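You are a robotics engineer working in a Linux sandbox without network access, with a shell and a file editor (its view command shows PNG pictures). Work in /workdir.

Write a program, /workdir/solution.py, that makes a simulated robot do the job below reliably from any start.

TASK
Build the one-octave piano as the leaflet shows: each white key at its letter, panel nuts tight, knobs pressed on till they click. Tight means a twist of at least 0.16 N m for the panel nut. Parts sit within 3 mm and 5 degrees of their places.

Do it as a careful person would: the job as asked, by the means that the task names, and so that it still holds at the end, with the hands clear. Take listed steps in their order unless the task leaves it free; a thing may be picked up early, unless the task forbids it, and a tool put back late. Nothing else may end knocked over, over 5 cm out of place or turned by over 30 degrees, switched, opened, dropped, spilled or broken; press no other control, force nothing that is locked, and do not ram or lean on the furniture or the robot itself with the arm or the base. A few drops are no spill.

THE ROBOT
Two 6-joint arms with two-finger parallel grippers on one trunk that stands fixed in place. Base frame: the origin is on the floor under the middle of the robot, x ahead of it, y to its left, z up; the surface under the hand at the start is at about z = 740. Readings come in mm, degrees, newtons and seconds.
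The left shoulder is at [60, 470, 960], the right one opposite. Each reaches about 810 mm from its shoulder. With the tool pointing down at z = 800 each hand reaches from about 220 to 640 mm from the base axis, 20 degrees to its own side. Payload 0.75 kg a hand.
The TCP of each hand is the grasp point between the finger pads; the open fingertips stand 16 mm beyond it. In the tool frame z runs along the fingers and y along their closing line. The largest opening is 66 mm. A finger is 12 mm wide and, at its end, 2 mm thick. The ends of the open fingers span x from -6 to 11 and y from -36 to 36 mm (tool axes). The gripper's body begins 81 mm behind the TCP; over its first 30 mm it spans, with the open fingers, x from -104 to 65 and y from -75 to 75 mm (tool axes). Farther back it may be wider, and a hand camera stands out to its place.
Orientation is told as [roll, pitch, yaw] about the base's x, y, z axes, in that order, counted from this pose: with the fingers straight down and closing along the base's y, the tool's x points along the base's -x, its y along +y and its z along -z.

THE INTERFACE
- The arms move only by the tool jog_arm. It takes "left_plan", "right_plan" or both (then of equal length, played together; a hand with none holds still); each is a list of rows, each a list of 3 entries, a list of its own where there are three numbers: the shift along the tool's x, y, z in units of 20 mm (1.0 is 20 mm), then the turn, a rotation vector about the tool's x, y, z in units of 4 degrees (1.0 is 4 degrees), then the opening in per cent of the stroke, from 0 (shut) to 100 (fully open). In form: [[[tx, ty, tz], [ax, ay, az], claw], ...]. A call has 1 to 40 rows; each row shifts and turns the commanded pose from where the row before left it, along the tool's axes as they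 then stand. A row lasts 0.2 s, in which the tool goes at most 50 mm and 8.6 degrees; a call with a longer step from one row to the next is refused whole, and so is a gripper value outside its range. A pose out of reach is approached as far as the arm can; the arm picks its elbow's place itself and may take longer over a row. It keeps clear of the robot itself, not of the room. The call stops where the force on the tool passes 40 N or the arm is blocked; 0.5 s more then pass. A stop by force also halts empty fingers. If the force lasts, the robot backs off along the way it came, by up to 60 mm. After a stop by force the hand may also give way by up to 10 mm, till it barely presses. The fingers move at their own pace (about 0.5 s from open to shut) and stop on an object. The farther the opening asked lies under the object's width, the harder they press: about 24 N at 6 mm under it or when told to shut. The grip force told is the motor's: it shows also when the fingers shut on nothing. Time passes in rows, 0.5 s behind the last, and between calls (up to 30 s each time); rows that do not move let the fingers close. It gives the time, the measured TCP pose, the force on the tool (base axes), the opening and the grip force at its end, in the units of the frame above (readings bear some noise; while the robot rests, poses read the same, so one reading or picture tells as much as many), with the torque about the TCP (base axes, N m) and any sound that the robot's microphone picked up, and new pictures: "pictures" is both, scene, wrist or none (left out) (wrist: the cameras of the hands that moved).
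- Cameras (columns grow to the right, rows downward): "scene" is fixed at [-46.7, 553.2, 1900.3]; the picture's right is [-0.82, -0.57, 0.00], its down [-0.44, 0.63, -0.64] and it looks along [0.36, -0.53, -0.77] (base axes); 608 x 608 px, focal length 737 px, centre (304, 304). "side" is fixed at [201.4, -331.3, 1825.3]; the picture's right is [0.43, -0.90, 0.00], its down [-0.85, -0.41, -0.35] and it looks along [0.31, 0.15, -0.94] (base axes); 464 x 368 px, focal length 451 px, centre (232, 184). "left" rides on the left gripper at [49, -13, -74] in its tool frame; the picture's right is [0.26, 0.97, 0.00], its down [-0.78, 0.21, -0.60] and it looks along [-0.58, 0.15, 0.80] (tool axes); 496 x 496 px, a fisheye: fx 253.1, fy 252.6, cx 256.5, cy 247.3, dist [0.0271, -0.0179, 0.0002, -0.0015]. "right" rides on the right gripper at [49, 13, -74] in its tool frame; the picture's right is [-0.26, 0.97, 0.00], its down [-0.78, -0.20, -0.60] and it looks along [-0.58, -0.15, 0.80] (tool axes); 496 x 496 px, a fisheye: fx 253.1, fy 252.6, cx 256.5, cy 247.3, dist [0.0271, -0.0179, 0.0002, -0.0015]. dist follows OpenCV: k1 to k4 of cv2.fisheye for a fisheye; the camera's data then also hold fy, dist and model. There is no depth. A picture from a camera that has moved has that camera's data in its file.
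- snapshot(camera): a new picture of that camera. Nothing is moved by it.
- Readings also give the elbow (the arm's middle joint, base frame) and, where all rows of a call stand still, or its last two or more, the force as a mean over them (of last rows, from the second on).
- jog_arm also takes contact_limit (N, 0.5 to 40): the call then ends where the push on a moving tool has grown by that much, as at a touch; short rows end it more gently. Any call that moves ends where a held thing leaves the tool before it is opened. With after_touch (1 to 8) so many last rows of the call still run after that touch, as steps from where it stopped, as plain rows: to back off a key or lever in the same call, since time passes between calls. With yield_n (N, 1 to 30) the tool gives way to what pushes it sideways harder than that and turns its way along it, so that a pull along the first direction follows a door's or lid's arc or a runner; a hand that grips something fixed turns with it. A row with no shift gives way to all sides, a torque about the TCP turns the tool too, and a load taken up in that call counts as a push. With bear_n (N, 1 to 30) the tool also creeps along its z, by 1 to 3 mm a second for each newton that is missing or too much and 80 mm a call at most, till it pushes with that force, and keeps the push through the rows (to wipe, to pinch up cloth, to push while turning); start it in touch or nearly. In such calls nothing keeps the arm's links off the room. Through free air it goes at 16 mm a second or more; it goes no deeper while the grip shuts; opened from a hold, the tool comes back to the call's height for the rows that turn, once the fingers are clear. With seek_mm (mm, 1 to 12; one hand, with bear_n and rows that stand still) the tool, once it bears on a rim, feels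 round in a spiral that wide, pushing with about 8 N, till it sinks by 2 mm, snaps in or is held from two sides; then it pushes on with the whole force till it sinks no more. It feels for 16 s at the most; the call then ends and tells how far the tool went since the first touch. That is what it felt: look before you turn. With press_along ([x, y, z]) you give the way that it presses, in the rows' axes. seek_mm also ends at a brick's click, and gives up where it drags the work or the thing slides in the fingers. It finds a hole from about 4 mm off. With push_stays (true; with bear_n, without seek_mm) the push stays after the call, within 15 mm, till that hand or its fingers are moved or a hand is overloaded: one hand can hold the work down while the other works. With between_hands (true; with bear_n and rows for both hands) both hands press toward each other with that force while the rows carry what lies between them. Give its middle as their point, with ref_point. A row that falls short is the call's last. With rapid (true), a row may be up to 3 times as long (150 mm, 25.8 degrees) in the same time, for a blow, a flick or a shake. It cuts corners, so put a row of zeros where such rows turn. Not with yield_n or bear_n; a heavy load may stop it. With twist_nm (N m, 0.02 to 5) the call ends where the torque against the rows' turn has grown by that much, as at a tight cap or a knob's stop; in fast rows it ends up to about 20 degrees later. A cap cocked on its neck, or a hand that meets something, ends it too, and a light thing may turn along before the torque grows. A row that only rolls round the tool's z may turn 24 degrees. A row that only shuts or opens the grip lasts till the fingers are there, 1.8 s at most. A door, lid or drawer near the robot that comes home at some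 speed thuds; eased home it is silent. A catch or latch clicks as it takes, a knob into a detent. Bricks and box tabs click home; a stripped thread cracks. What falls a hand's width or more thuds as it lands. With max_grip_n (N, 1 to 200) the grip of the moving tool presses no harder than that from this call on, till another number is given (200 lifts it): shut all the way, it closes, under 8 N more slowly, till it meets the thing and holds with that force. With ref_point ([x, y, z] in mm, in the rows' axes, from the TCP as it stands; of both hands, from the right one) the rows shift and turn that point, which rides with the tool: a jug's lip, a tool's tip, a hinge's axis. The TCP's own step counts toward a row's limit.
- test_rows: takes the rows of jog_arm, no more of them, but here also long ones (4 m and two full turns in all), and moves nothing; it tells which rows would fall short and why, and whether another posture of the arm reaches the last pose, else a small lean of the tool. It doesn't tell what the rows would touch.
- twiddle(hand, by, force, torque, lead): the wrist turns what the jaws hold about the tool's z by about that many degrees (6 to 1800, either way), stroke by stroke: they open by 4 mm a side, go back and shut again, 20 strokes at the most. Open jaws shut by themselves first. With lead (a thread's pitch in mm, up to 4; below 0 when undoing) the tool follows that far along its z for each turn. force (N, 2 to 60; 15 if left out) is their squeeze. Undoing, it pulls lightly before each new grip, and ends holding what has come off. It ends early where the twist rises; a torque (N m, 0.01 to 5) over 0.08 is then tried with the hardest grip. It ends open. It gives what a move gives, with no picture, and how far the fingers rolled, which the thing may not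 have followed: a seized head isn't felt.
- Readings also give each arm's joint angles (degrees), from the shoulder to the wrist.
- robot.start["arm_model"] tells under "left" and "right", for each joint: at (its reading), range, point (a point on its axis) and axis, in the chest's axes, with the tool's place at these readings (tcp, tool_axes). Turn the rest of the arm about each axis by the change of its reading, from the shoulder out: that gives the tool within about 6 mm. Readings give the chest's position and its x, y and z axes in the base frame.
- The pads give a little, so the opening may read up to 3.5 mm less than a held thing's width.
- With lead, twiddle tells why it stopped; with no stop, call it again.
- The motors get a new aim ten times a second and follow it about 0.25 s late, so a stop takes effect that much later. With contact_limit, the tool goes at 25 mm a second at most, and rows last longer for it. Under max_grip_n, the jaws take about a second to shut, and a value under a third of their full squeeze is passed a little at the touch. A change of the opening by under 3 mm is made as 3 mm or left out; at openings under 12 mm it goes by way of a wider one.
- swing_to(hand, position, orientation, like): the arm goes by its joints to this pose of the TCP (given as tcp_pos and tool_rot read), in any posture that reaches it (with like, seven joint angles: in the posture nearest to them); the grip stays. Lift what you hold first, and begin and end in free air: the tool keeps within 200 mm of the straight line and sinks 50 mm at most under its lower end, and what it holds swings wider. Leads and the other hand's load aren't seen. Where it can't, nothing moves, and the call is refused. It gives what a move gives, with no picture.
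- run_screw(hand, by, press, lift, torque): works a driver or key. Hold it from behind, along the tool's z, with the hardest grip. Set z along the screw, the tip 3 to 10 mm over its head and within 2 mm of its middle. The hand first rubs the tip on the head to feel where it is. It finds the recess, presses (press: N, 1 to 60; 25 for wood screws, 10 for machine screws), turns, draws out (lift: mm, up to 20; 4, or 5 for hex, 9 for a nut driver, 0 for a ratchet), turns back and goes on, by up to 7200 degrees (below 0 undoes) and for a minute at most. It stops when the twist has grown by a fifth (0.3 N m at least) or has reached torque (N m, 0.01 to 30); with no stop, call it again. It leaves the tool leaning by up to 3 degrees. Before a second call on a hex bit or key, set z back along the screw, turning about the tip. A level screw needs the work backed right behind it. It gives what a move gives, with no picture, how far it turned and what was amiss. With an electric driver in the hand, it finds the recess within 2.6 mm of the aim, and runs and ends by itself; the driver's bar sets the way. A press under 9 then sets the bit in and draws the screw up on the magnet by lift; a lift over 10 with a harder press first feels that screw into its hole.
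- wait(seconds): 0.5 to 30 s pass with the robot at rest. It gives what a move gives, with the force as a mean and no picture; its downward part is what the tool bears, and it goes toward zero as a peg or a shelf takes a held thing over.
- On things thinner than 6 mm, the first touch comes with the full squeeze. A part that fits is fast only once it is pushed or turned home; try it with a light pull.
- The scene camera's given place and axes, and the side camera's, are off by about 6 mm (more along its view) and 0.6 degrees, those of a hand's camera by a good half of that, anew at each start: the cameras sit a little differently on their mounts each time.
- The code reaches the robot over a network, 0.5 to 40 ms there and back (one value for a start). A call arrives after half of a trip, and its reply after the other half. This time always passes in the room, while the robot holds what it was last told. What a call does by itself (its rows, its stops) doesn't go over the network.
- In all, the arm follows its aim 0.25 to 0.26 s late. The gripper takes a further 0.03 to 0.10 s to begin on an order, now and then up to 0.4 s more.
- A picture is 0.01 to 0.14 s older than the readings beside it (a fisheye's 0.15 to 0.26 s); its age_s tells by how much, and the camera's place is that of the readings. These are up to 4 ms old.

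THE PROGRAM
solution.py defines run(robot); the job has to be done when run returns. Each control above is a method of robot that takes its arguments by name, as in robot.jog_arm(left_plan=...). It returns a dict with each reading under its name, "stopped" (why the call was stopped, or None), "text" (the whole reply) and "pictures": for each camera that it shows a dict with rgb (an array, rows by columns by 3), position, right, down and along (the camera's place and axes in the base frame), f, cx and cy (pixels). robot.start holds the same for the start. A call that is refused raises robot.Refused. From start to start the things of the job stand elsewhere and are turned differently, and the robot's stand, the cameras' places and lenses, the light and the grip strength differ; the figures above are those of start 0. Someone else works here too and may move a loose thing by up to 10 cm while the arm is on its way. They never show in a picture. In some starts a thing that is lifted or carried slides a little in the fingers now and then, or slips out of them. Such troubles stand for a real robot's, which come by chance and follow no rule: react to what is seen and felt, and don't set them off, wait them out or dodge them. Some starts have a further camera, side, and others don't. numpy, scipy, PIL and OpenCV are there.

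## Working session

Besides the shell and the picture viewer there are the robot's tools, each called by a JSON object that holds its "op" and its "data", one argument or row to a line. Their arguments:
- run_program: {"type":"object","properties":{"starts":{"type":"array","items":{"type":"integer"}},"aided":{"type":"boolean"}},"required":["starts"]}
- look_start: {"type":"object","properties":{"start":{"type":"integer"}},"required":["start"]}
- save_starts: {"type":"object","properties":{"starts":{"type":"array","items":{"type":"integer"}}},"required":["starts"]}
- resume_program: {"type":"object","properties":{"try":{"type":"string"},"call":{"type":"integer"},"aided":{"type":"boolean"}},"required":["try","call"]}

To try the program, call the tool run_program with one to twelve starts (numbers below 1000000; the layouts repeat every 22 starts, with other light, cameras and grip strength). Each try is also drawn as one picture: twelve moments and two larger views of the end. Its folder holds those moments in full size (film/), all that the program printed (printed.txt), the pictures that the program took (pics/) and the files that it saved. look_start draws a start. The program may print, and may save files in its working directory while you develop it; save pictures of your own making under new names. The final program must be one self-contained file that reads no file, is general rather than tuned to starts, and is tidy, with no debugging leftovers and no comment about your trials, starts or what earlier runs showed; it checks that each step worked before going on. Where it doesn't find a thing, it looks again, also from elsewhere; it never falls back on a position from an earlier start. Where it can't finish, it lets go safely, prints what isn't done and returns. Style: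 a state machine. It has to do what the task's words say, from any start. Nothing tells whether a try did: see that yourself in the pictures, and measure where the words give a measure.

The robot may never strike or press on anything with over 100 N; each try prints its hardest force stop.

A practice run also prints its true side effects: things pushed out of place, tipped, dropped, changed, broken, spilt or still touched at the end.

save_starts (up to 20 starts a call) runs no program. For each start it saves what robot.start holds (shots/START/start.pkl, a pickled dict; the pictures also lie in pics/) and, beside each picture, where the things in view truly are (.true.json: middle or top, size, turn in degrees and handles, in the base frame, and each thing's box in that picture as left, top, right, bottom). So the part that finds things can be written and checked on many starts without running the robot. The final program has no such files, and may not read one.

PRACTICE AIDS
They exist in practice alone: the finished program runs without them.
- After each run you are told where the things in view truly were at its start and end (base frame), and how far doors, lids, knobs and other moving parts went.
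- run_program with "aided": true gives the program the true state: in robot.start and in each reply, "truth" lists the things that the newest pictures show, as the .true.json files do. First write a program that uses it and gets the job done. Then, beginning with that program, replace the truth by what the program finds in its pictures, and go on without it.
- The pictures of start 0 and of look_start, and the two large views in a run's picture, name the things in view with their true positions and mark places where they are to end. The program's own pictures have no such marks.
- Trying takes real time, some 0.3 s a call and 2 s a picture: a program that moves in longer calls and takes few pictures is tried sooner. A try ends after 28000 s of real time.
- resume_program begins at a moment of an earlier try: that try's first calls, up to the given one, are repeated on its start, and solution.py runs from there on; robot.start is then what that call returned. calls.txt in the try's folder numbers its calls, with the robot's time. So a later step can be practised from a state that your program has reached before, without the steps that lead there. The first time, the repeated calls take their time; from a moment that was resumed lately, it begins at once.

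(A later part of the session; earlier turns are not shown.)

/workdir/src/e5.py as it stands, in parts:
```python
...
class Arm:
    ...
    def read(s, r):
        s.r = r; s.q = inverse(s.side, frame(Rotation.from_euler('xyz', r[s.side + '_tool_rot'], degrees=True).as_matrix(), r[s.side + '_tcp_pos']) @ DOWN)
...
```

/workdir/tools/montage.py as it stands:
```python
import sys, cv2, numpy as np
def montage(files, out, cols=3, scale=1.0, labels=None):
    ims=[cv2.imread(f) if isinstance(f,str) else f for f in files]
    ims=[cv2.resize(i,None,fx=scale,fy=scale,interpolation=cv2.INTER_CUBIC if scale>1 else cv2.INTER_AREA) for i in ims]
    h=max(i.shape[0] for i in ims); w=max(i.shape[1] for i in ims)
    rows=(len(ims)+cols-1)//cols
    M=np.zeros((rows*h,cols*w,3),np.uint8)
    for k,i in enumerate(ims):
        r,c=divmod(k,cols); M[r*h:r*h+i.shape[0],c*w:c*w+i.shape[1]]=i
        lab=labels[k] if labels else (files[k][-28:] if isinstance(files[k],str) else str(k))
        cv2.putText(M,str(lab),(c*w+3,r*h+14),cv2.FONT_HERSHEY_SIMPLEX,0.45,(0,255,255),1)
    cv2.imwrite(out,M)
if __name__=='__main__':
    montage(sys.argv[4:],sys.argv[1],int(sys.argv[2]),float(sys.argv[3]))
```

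View /workdir/runs/046_start70/film.png

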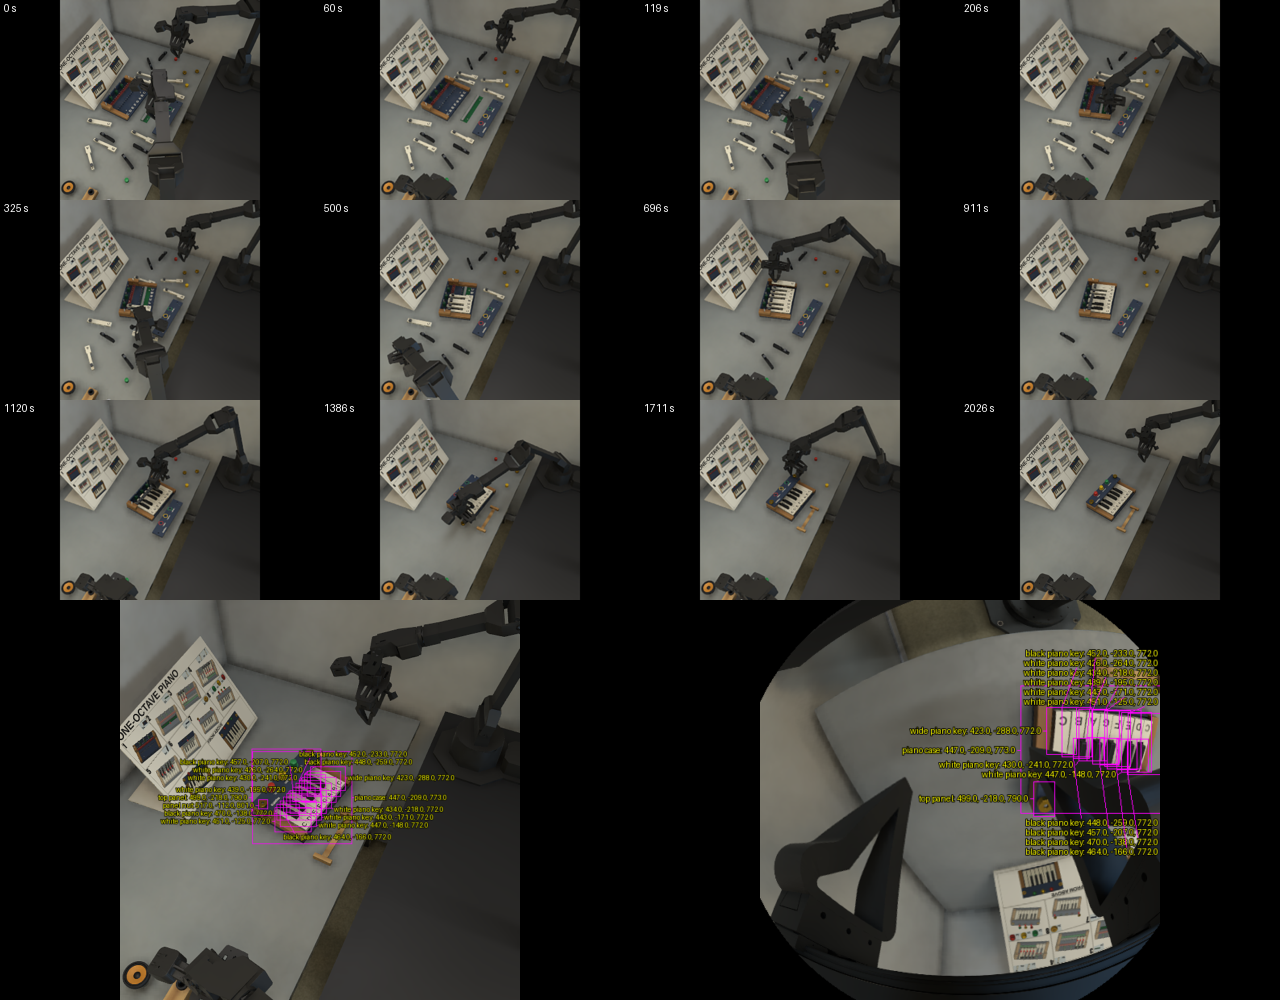

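```bash
cd /workdir && cat > tmp/letters.py <<'E'
import glob,sys,os,cv2,numpy as np
sys.path.insert(0,'/workdir/tools')
from montage import montage
ims=[]
for d in sorted(glob.glob(f'/workdir/runs/{sys.argv[1]}_start*'),key=lambda d:int(d.split('start')[-1])):
    L=sorted(glob.glob(d+'/pics/*_right.png')+glob.glob(d+'/pics/*_left.png'),key=lambda f:int(os.path.basename(f).split('_')[0]))
    best=None
    for f in L[int(len(L)*.72):]:
        im=cv2.imread(f); g=im.astype(float)
        h=cv2.cvtColor(im,cv2.COLOR_BGR2HSV)
        m=((h[...,2]>np.percentile(h[...,2],99)*.8)&(h[...,1]<70)).astype(np.uint8)
        m[300:]=0
        m=cv2.morphologyEx(m,cv2.MORPH_CLOSE,np.ones((7,7),np.uint8))
        n,lab,st,c=cv2.connectedComponentsWithStats(m)
        if n<2: continue
        k=1+st[1:,4].argmax(); x,y,w,hh,a=st[k]
        ys,xs=np.nonzero(lab==k)
        if y<4 or y+hh>296 or np.hypot(xs-256,ys-247).max()>270 or x<4 or x+w>492: continue
        if best is None or a>best[0]: best=(a,f,im)
    im=(255*(best[2]/255.)**.7).astype(np.uint8)
    im=cv2.rotate(im[:330],cv2.ROTATE_180)
    cv2.putText(im,os.path.basename(d)+' '+os.path.basename(best[1]),(4,16),0,.6,(0,255,255)); ims.append(im)
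montage(ims,'/workdir/tmp/b.png',3)
E
python tmp/letters.py 046; head -c 1200 solution.py; wc solution.py
```

```text
"""Build the one-octave piano with two soft arms, steered by the hand cameras.

The program knows the shapes of the kit.  It finds them in the pictures of the hands, keeps
their poses and the errors of the arms in one Kalman filter, and closes every grasp and every
fit by looking again.  Lengths are mm and angles degrees; poses are 4 x 4 matrices.
"""
import contextlib
import enum
import functools
import itertools
import math
import re
from collections import Counter, namedtuple

import cv2
import numpy as np
from numpy.lib.stride_tricks import sliding_window_view
from scipy.linalg import block_diag
from scipy.ndimage import gaussian_filter1d, uniform_filter1d
from scipy.optimize import least_squares, linear_sum_assignment
from scipy.spatial.transform import Rotation

TABLE_Z = 740.0


# ---------------------------------------------------------------- poses

def frame(R=None, p=(0, 0, 0)):
    T = np.eye(4)
    if R is not None:
        T[:3, :3] = R
    T[:3, 3] = p
    return T


def shift(x=0.0, y=0.0, z=0.0):
    return frame(None, (x, y, z))


def turn(axis, angle):
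    c, s = math.cos(math.radians(angle)), math.sin(math.radians(angle))
    i, j = (axis + 1) % 3, (axis + 2) %   2361  15850 126289 solution.pyTraceback (most recent call last):
  File "/workdir/tmp/letters.py", line 20, in <module>
    im=(255*(best[2]/255.)**.7).astype(np.uint8)
             ~~~~^^^
TypeError: 'NoneType' object is not subscriptable
```

View /workdir/tmp/b.png

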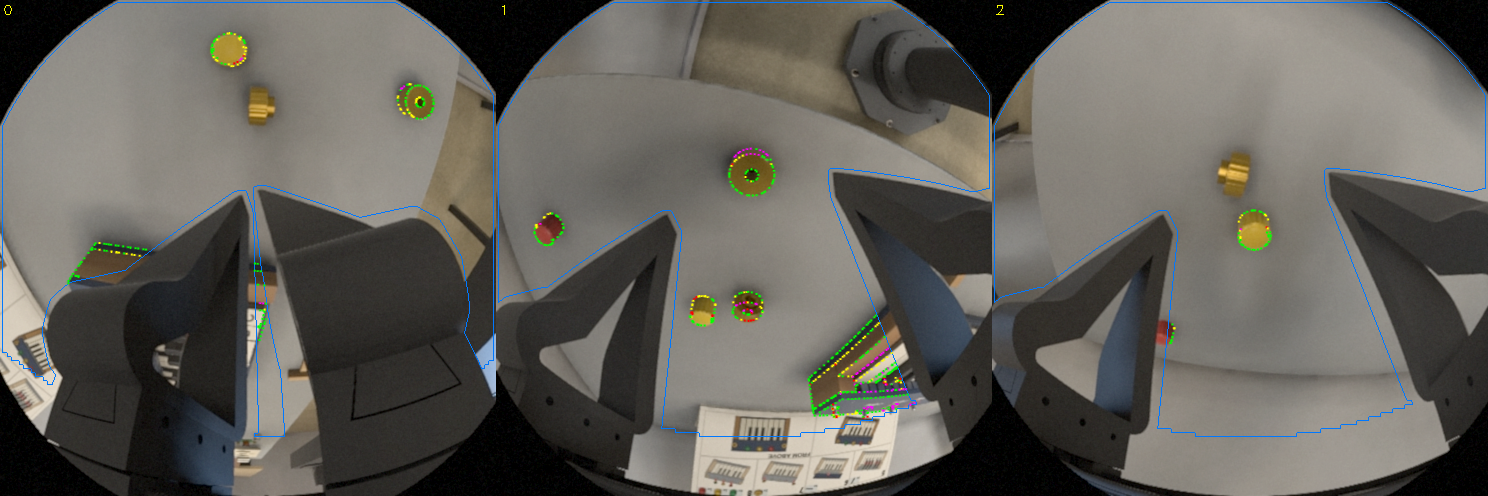

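```bash
cd /workdir && cat > tmp/letters.py <<'E'
import glob,sys,os,cv2,json,numpy as np
sys.path.insert(0,'/workdir/tools')
from montage import montage
ims=[]
for d in sorted(glob.glob(f'/workdir/runs/{sys.argv[1]}_start*'),key=lambda d:int(d.split('start')[-1])):
    L=sorted(glob.glob(d+'/pics/*_right.png')+glob.glob(d+'/pics/*_left.png'),key=lambda f:int(os.path.basename(f).split('_')[0]))
    best=None
    for f in L[int(len(L)*.8):]:
        im=cv2.imread(f); h=cv2.cvtColor(cv2.GaussianBlur(im,(0,0),1.5),cv2.COLOR_BGR2HSV).astype(int)
        blue=(h[...,0]>100)&(h[...,0]<130)&(h[...,1]>70)&(h[...,2]>35); blue[260:]=0
        if blue.sum()<5000: continue
        white=(h[...,2]>np.percentile(h[:260,:,2],98)*.85)&(h[...,1]<70); white[260:]=0
        ys,xs=np.nonzero(blue)
        score=-abs(xs.mean()-256)+min(ys.mean(),190)
        if best is None or score>best[0]: best=(score,f,im)
    im=(255*(best[2]/255.)**.7).astype(np.uint8)
    im=cv2.rotate(im[:330],cv2.ROTATE_180)
    cv2.putText(im,os.path.basename(d)+' '+os.path.basename(best[1]),(4,16),0,.6,(0,255,255)); ims.append(im)
montage(ims,'/workdir/tmp/letters.png',3)
E
python tmp/letters.py 046 && ls -l tmp/letters.png
```

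```text
Traceback (most recent call last):
  File "/workdir/tmp/letters.py", line 16, in <module>
    im=(255*(best[2]/255.)**.7).astype(np.uint8)
             ~~~~^^^
TypeError: 'NoneType' object is not subscriptable
```

```bash
cd /workdir && python - <<'E'
import glob,os,sys,cv2,numpy as np
sys.path.insert(0,'tools')
from montage import montage
d='runs/046_start75'
L=sorted(glob.glob(d+'/pics/*.png'),key=lambda f:int(os.path.basename(f).split('_')[0]))
print(len(L))
ims=[]
for f in L[-100::2]:
    im=cv2.resize(cv2.imread(f),(200,200)); cv2.putText(im,os.path.basename(f),(4,30),0,.5,(0,255,255)); ims.append(im)
montage(ims,'tmp/letters.png',8)
print(open(L[-1].replace('.png','.json')).read()[:600])
E
```

```text
197
{"position": [477.2, -221.5, 928.7], "right": [0.5133, 0.8582, 0.0002], "down": [0.6861, -0.4105, 0.6006], "along": [0.5155, -0.3082, -0.7995], "f": 253.1, "cx": 256.5, "cy": 247.3, "fy": 252.6, "dist": [0.0271, -0.0179, 0.0002, -0.0015], "model": "fisheye", "age_s": 0.17}
```

View /workdir/tmp/letters.png

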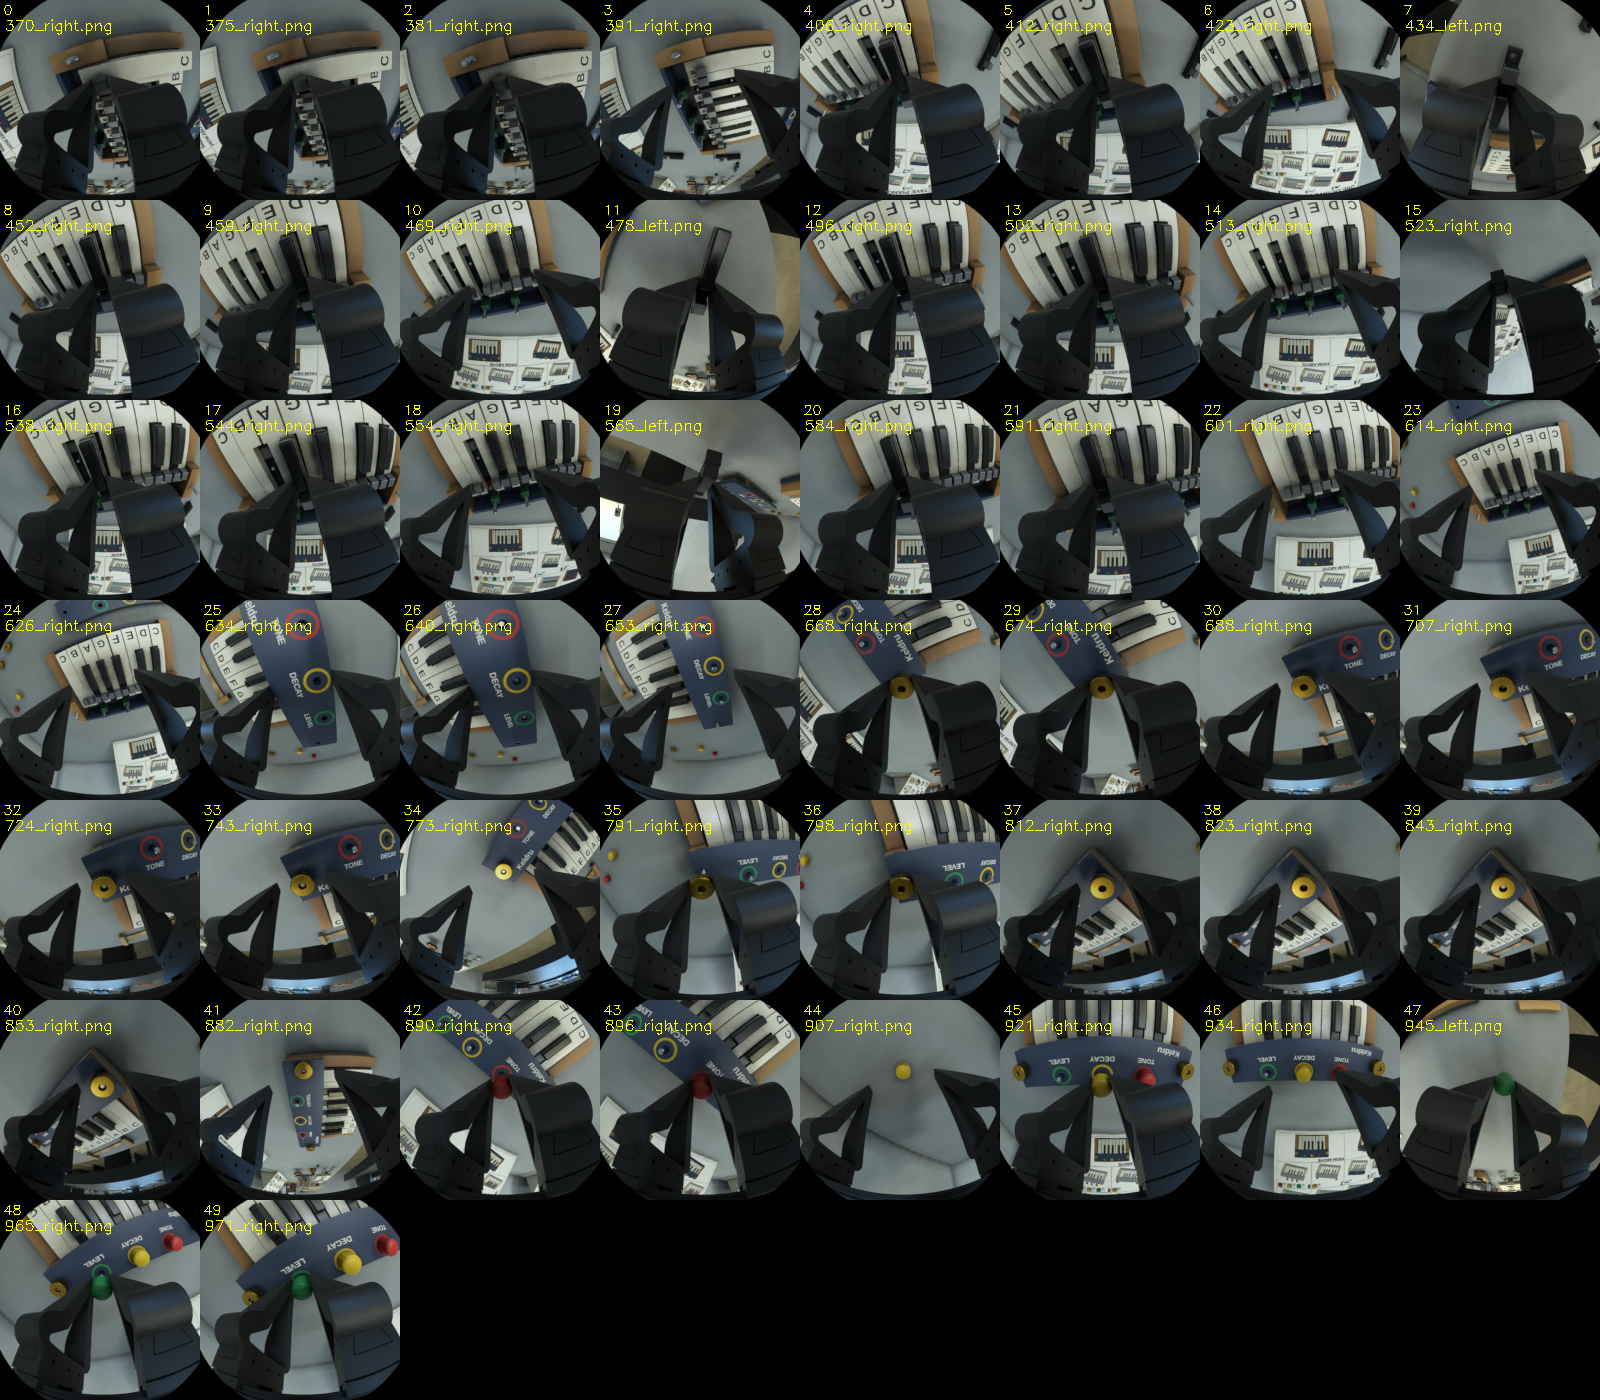

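```bash
cd /workdir && cat > tmp/letters.py <<'E'
import glob,sys,os,cv2,json,numpy as np
sys.path.insert(0,'/workdir/tools')
from montage import montage
ref=cv2.imread('/workdir/runs/046_start75/pics/614_right.png')
def sig(im):
    g=cv2.GaussianBlur(cv2.resize(im[:300],(62,38),interpolation=cv2.INTER_AREA).astype(float),(0,0),1.5)
    g=(g-g.mean((0,1)))/g.std((0,1)); return g.ravel()
r=sig(ref)
ims=[]
for d in sorted(glob.glob(f'/workdir/runs/{sys.argv[1]}_start*'),key=lambda d:int(d.split('start')[-1])):
    L=sorted(glob.glob(d+'/pics/*_right.png'),key=lambda f:int(os.path.basename(f).split('_')[0]))
    f=max(L[int(len(L)*.55):int(len(L)*.85)],key=lambda f:sig(cv2.imread(f))@r)
    im=(255*(cv2.imread(f)/255.)**.7).astype(np.uint8)
    im=cv2.rotate(im[:330],cv2.ROTATE_180)
    cv2.putText(im,os.path.basename(d)+' '+os.path.basename(f),(4,16),0,.6,(0,255,255)); ims.append(im)
montage(ims,'/workdir/tmp/letters'+sys.argv[1]+'.png',3)
E
python tmp/letters.py 046 && python tmp/letters.py 045
```

```text
(no output)
```

View /workdir/tmp/letters046.png

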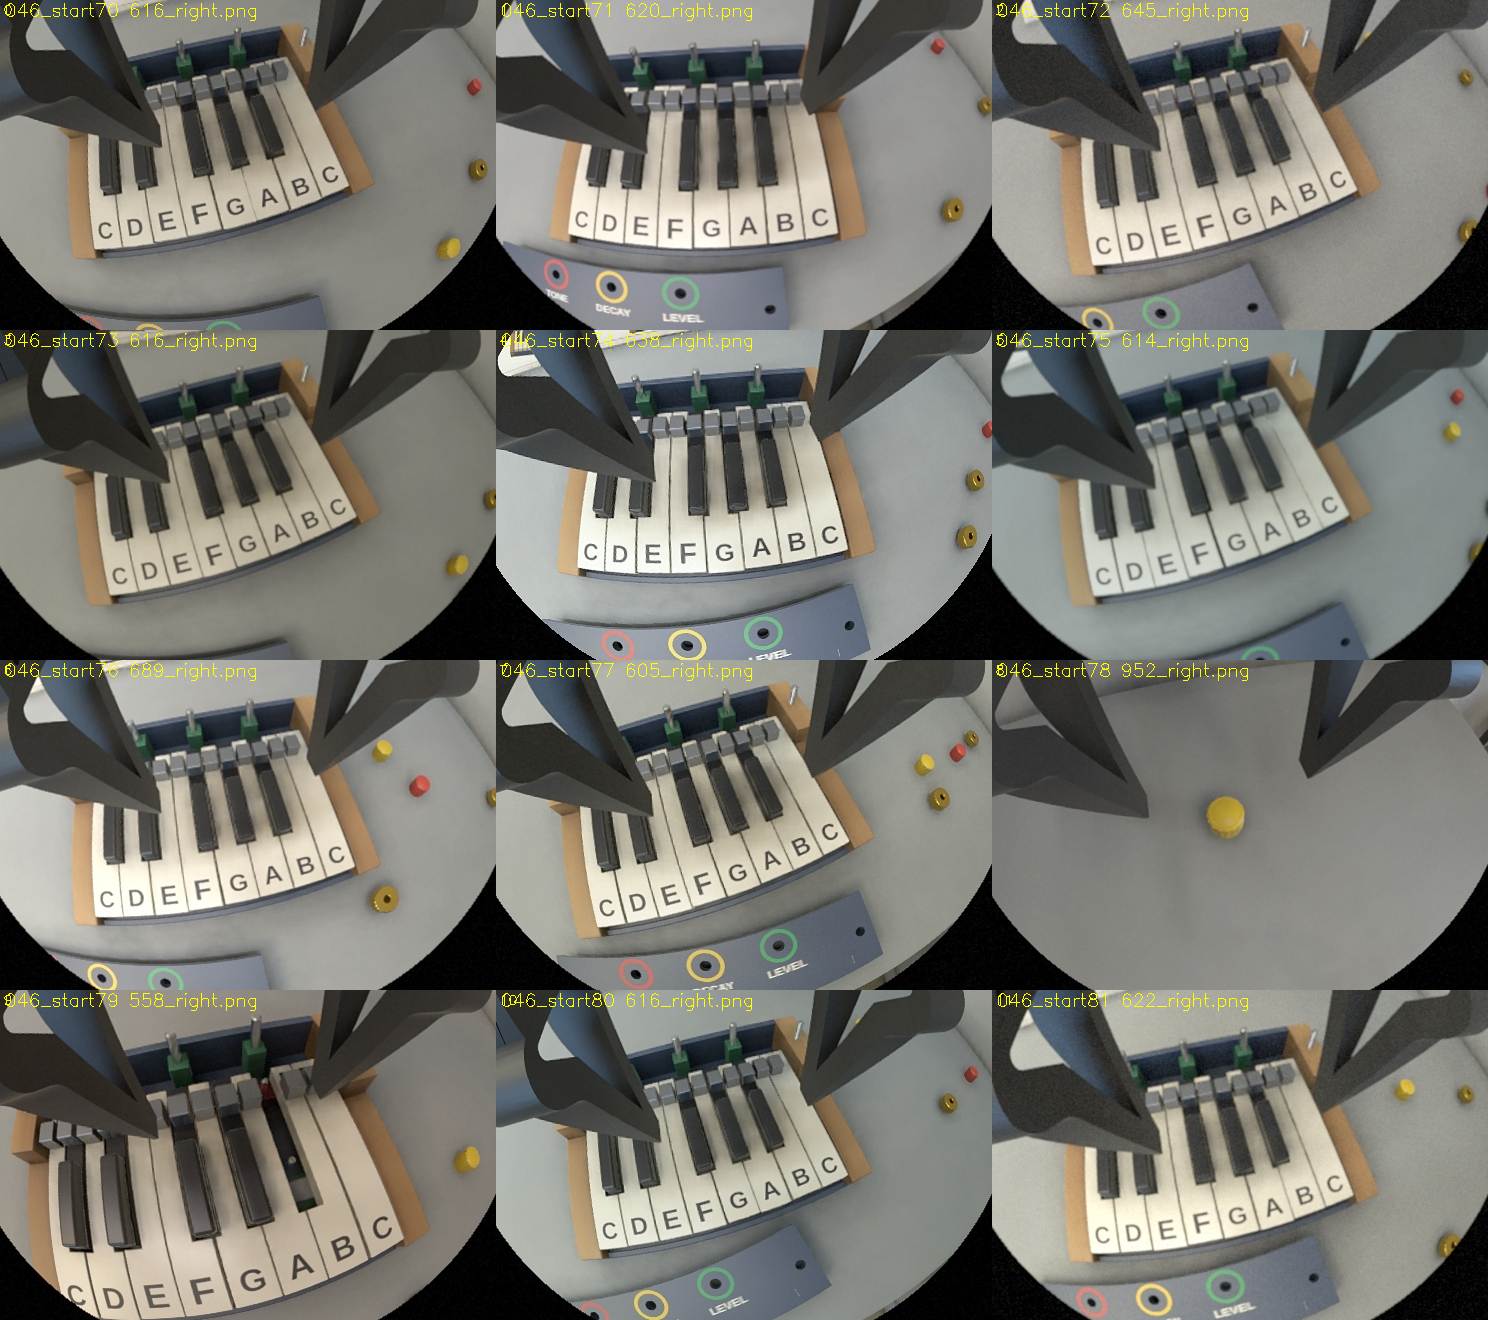

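View /workdir/tmp/letters045.png

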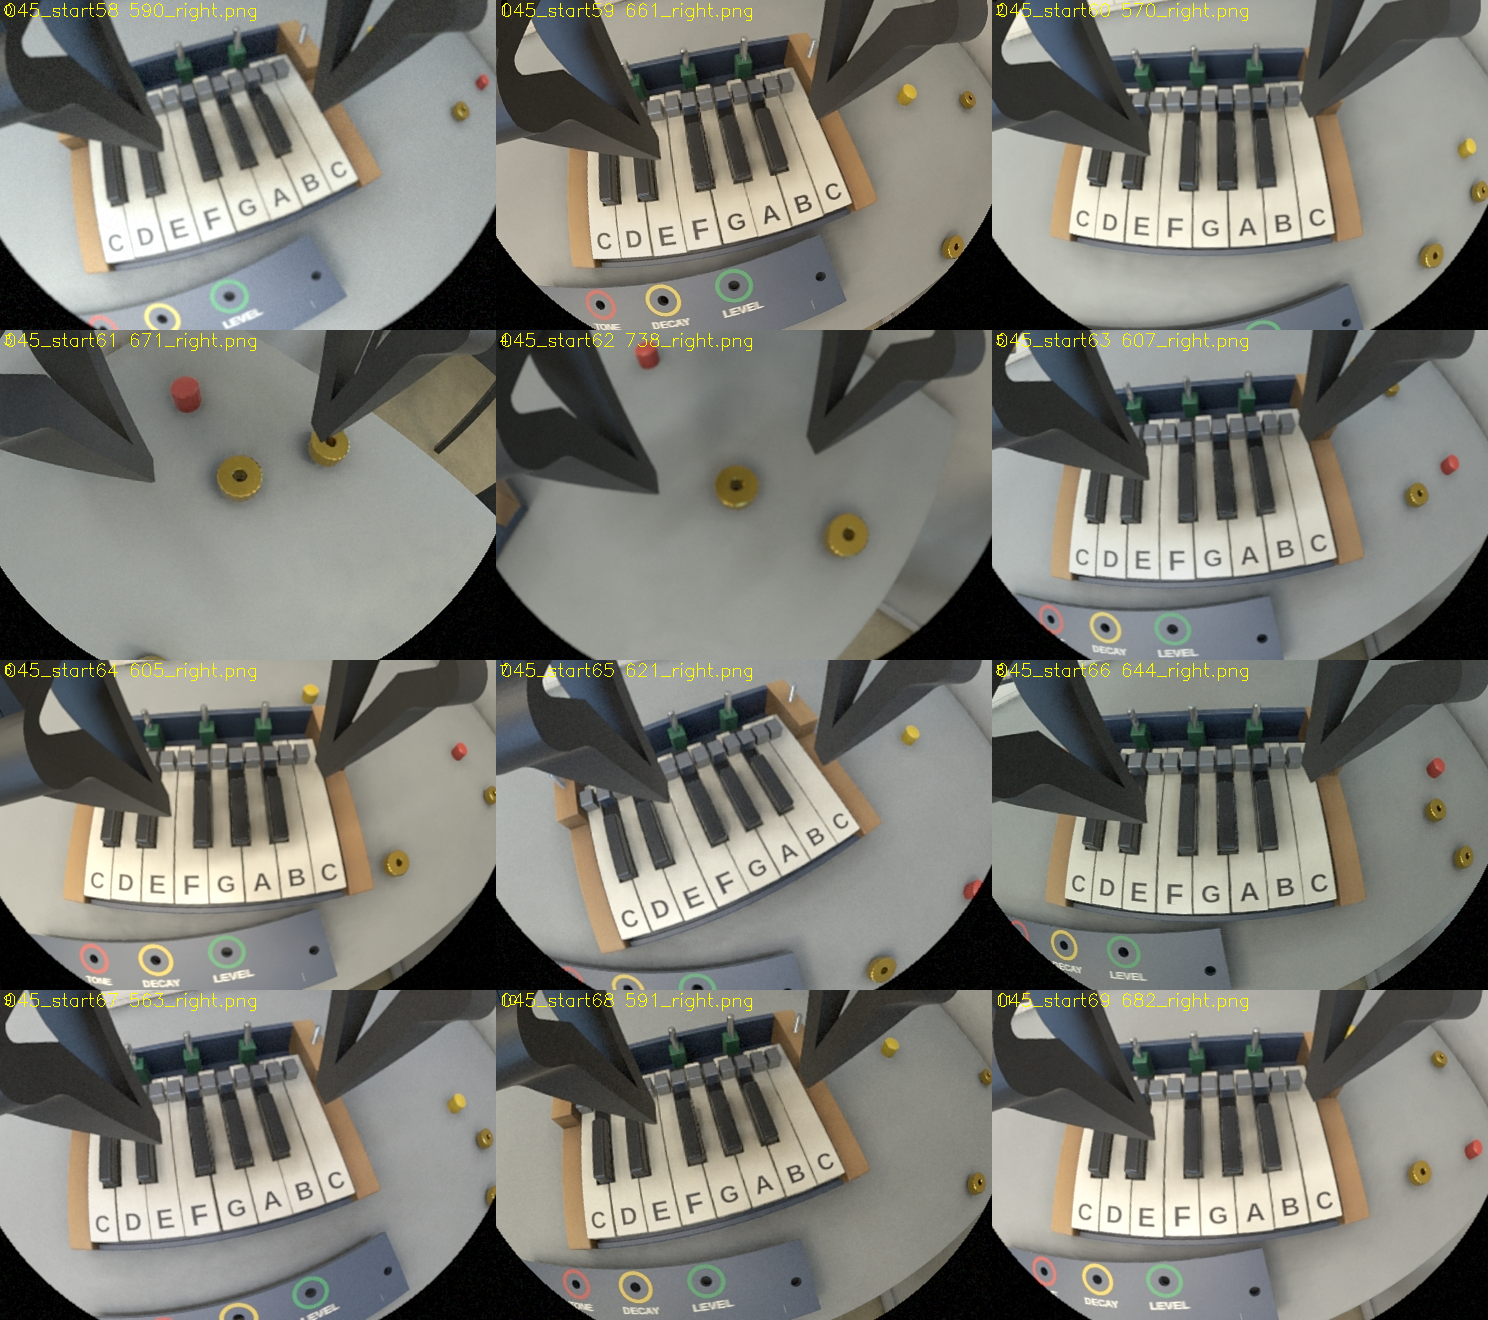

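```bash
cd /workdir && python - <<'E'
import glob,os,sys,cv2,numpy as np
sys.path.insert(0,'tools')
from montage import montage
ims=[]
for d,lo,hi in (('runs/045_start61',560,650),('runs/045_start62',620,715),('runs/046_start78',600,700)):
    L=sorted(glob.glob(d+'/pics/*_right.png'),key=lambda f:int(os.path.basename(f).split('_')[0]))
    L=[f for f in L if lo<=int(os.path.basename(f).split('_')[0])<=hi]
    for i in np.linspace(0,len(L)-1,8).astype(int):
        im=(255*(cv2.imread(L[i])/255.)**.7).astype(np.uint8)
        im=cv2.resize(cv2.rotate(im[:380],cv2.ROTATE_180),None,fx=.8,fy=.8,interpolation=cv2.INTER_AREA)
        cv2.putText(im,d[-7:]+' '+os.path.basename(L[i]),(4,16),0,.5,(0,255,255)); ims.append(im)
montage(ims,'tmp/letters3.png',4)
E
cmp solution.py old/solution_044.py && cmp solution.py runs/046_start81/solution.py && cmp solution.py runs/045_start58/solution.py && echo unchanged; grep -nE "open\(|imread|imwrite|pickle|truth" solution.py | head
```

```text
unchanged
```

View /workdir/tmp/letters3.png

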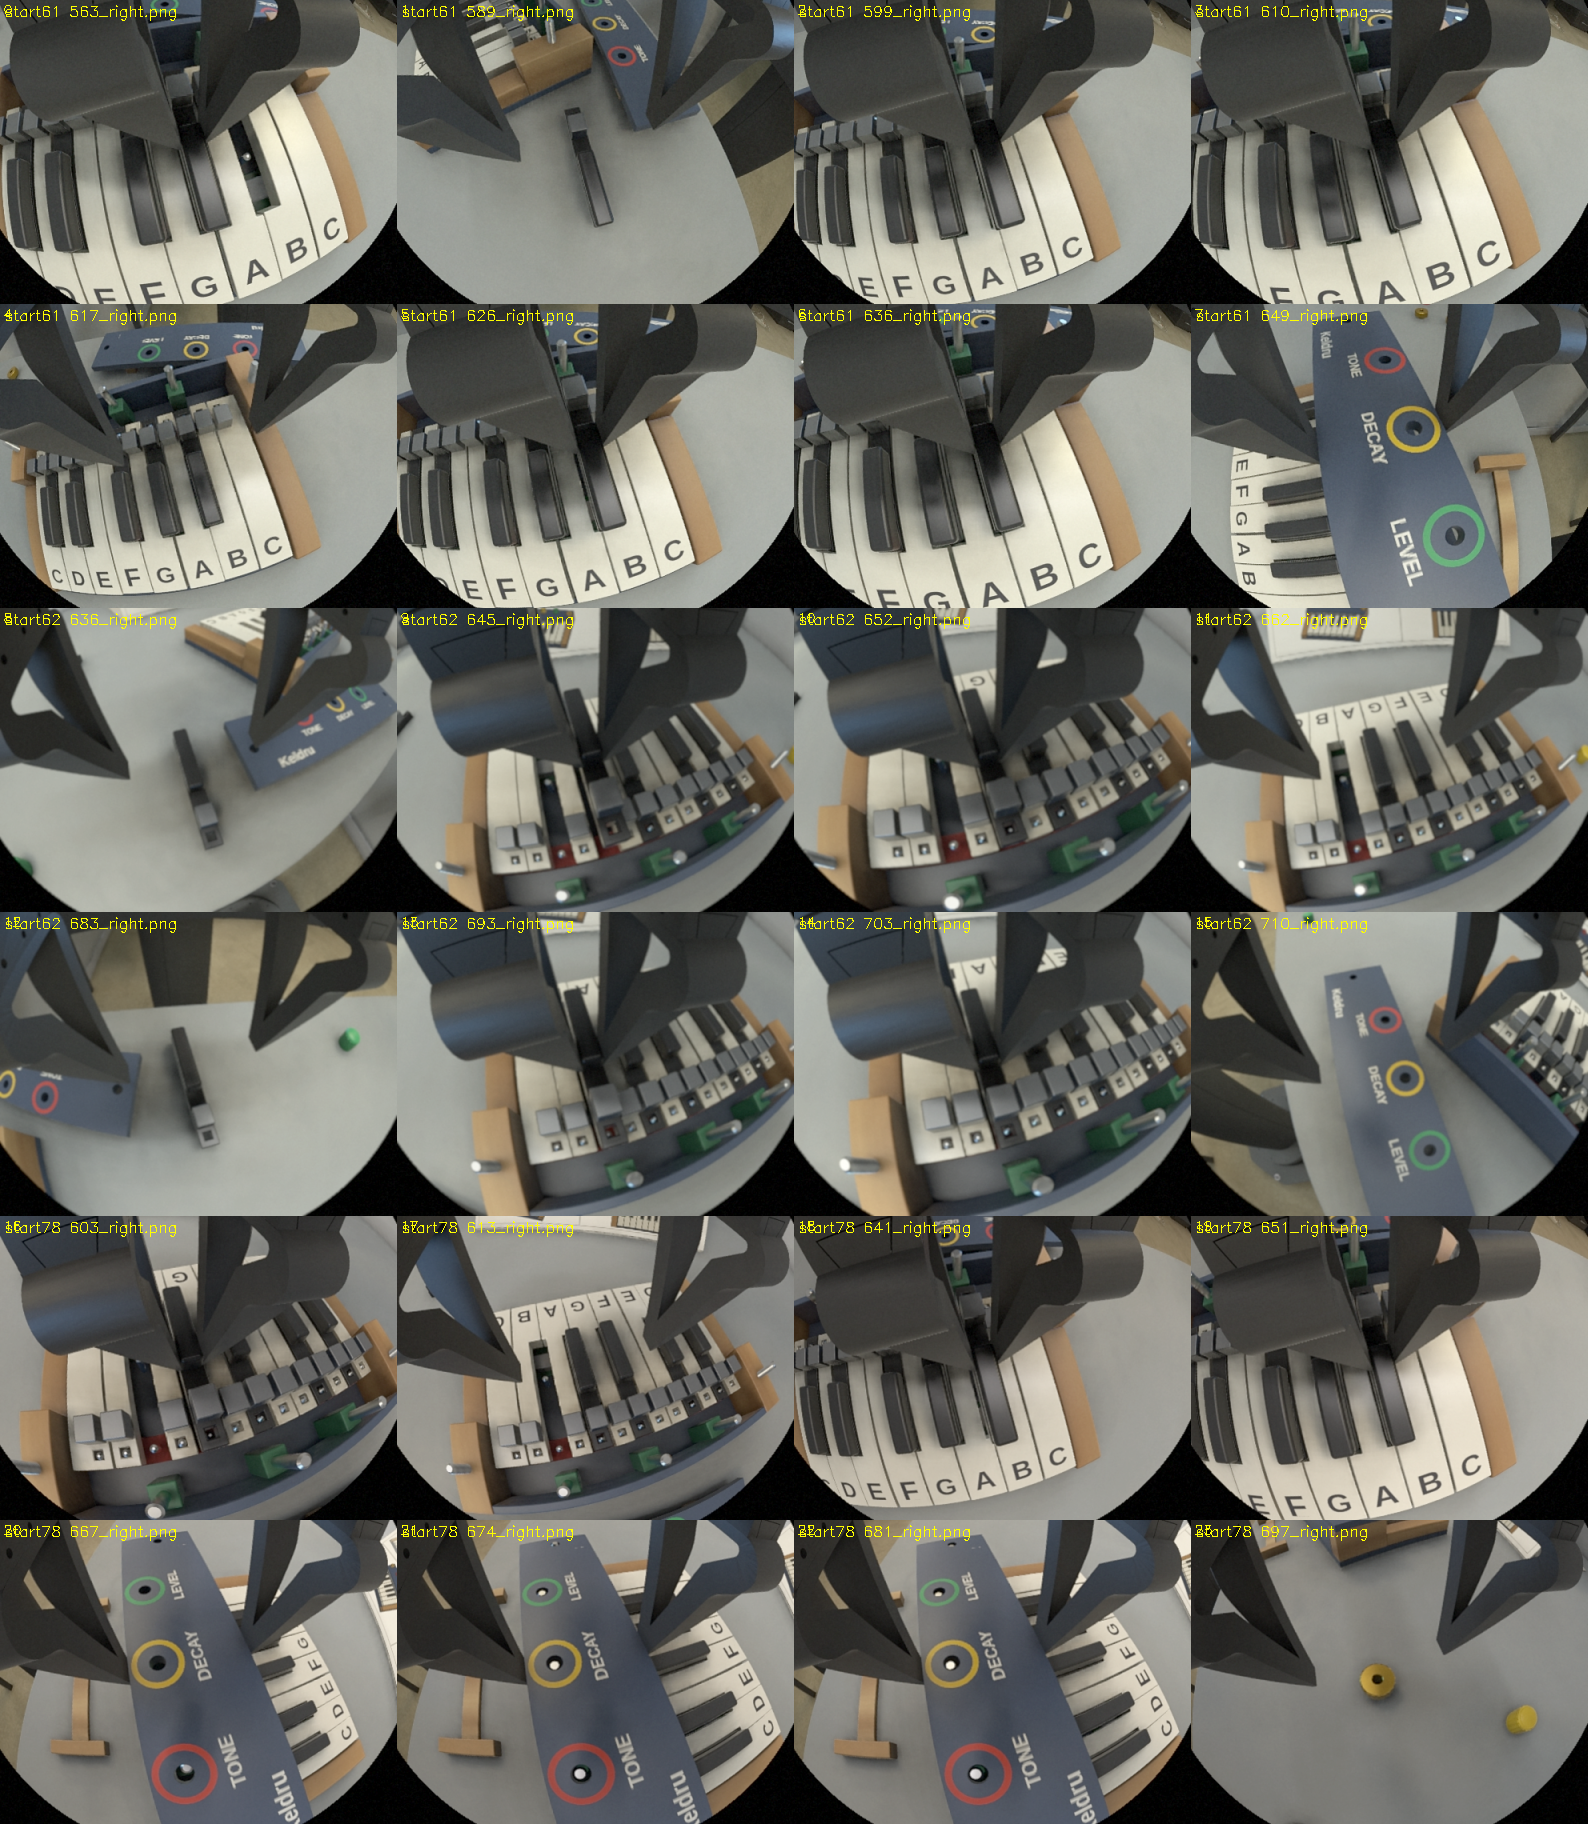

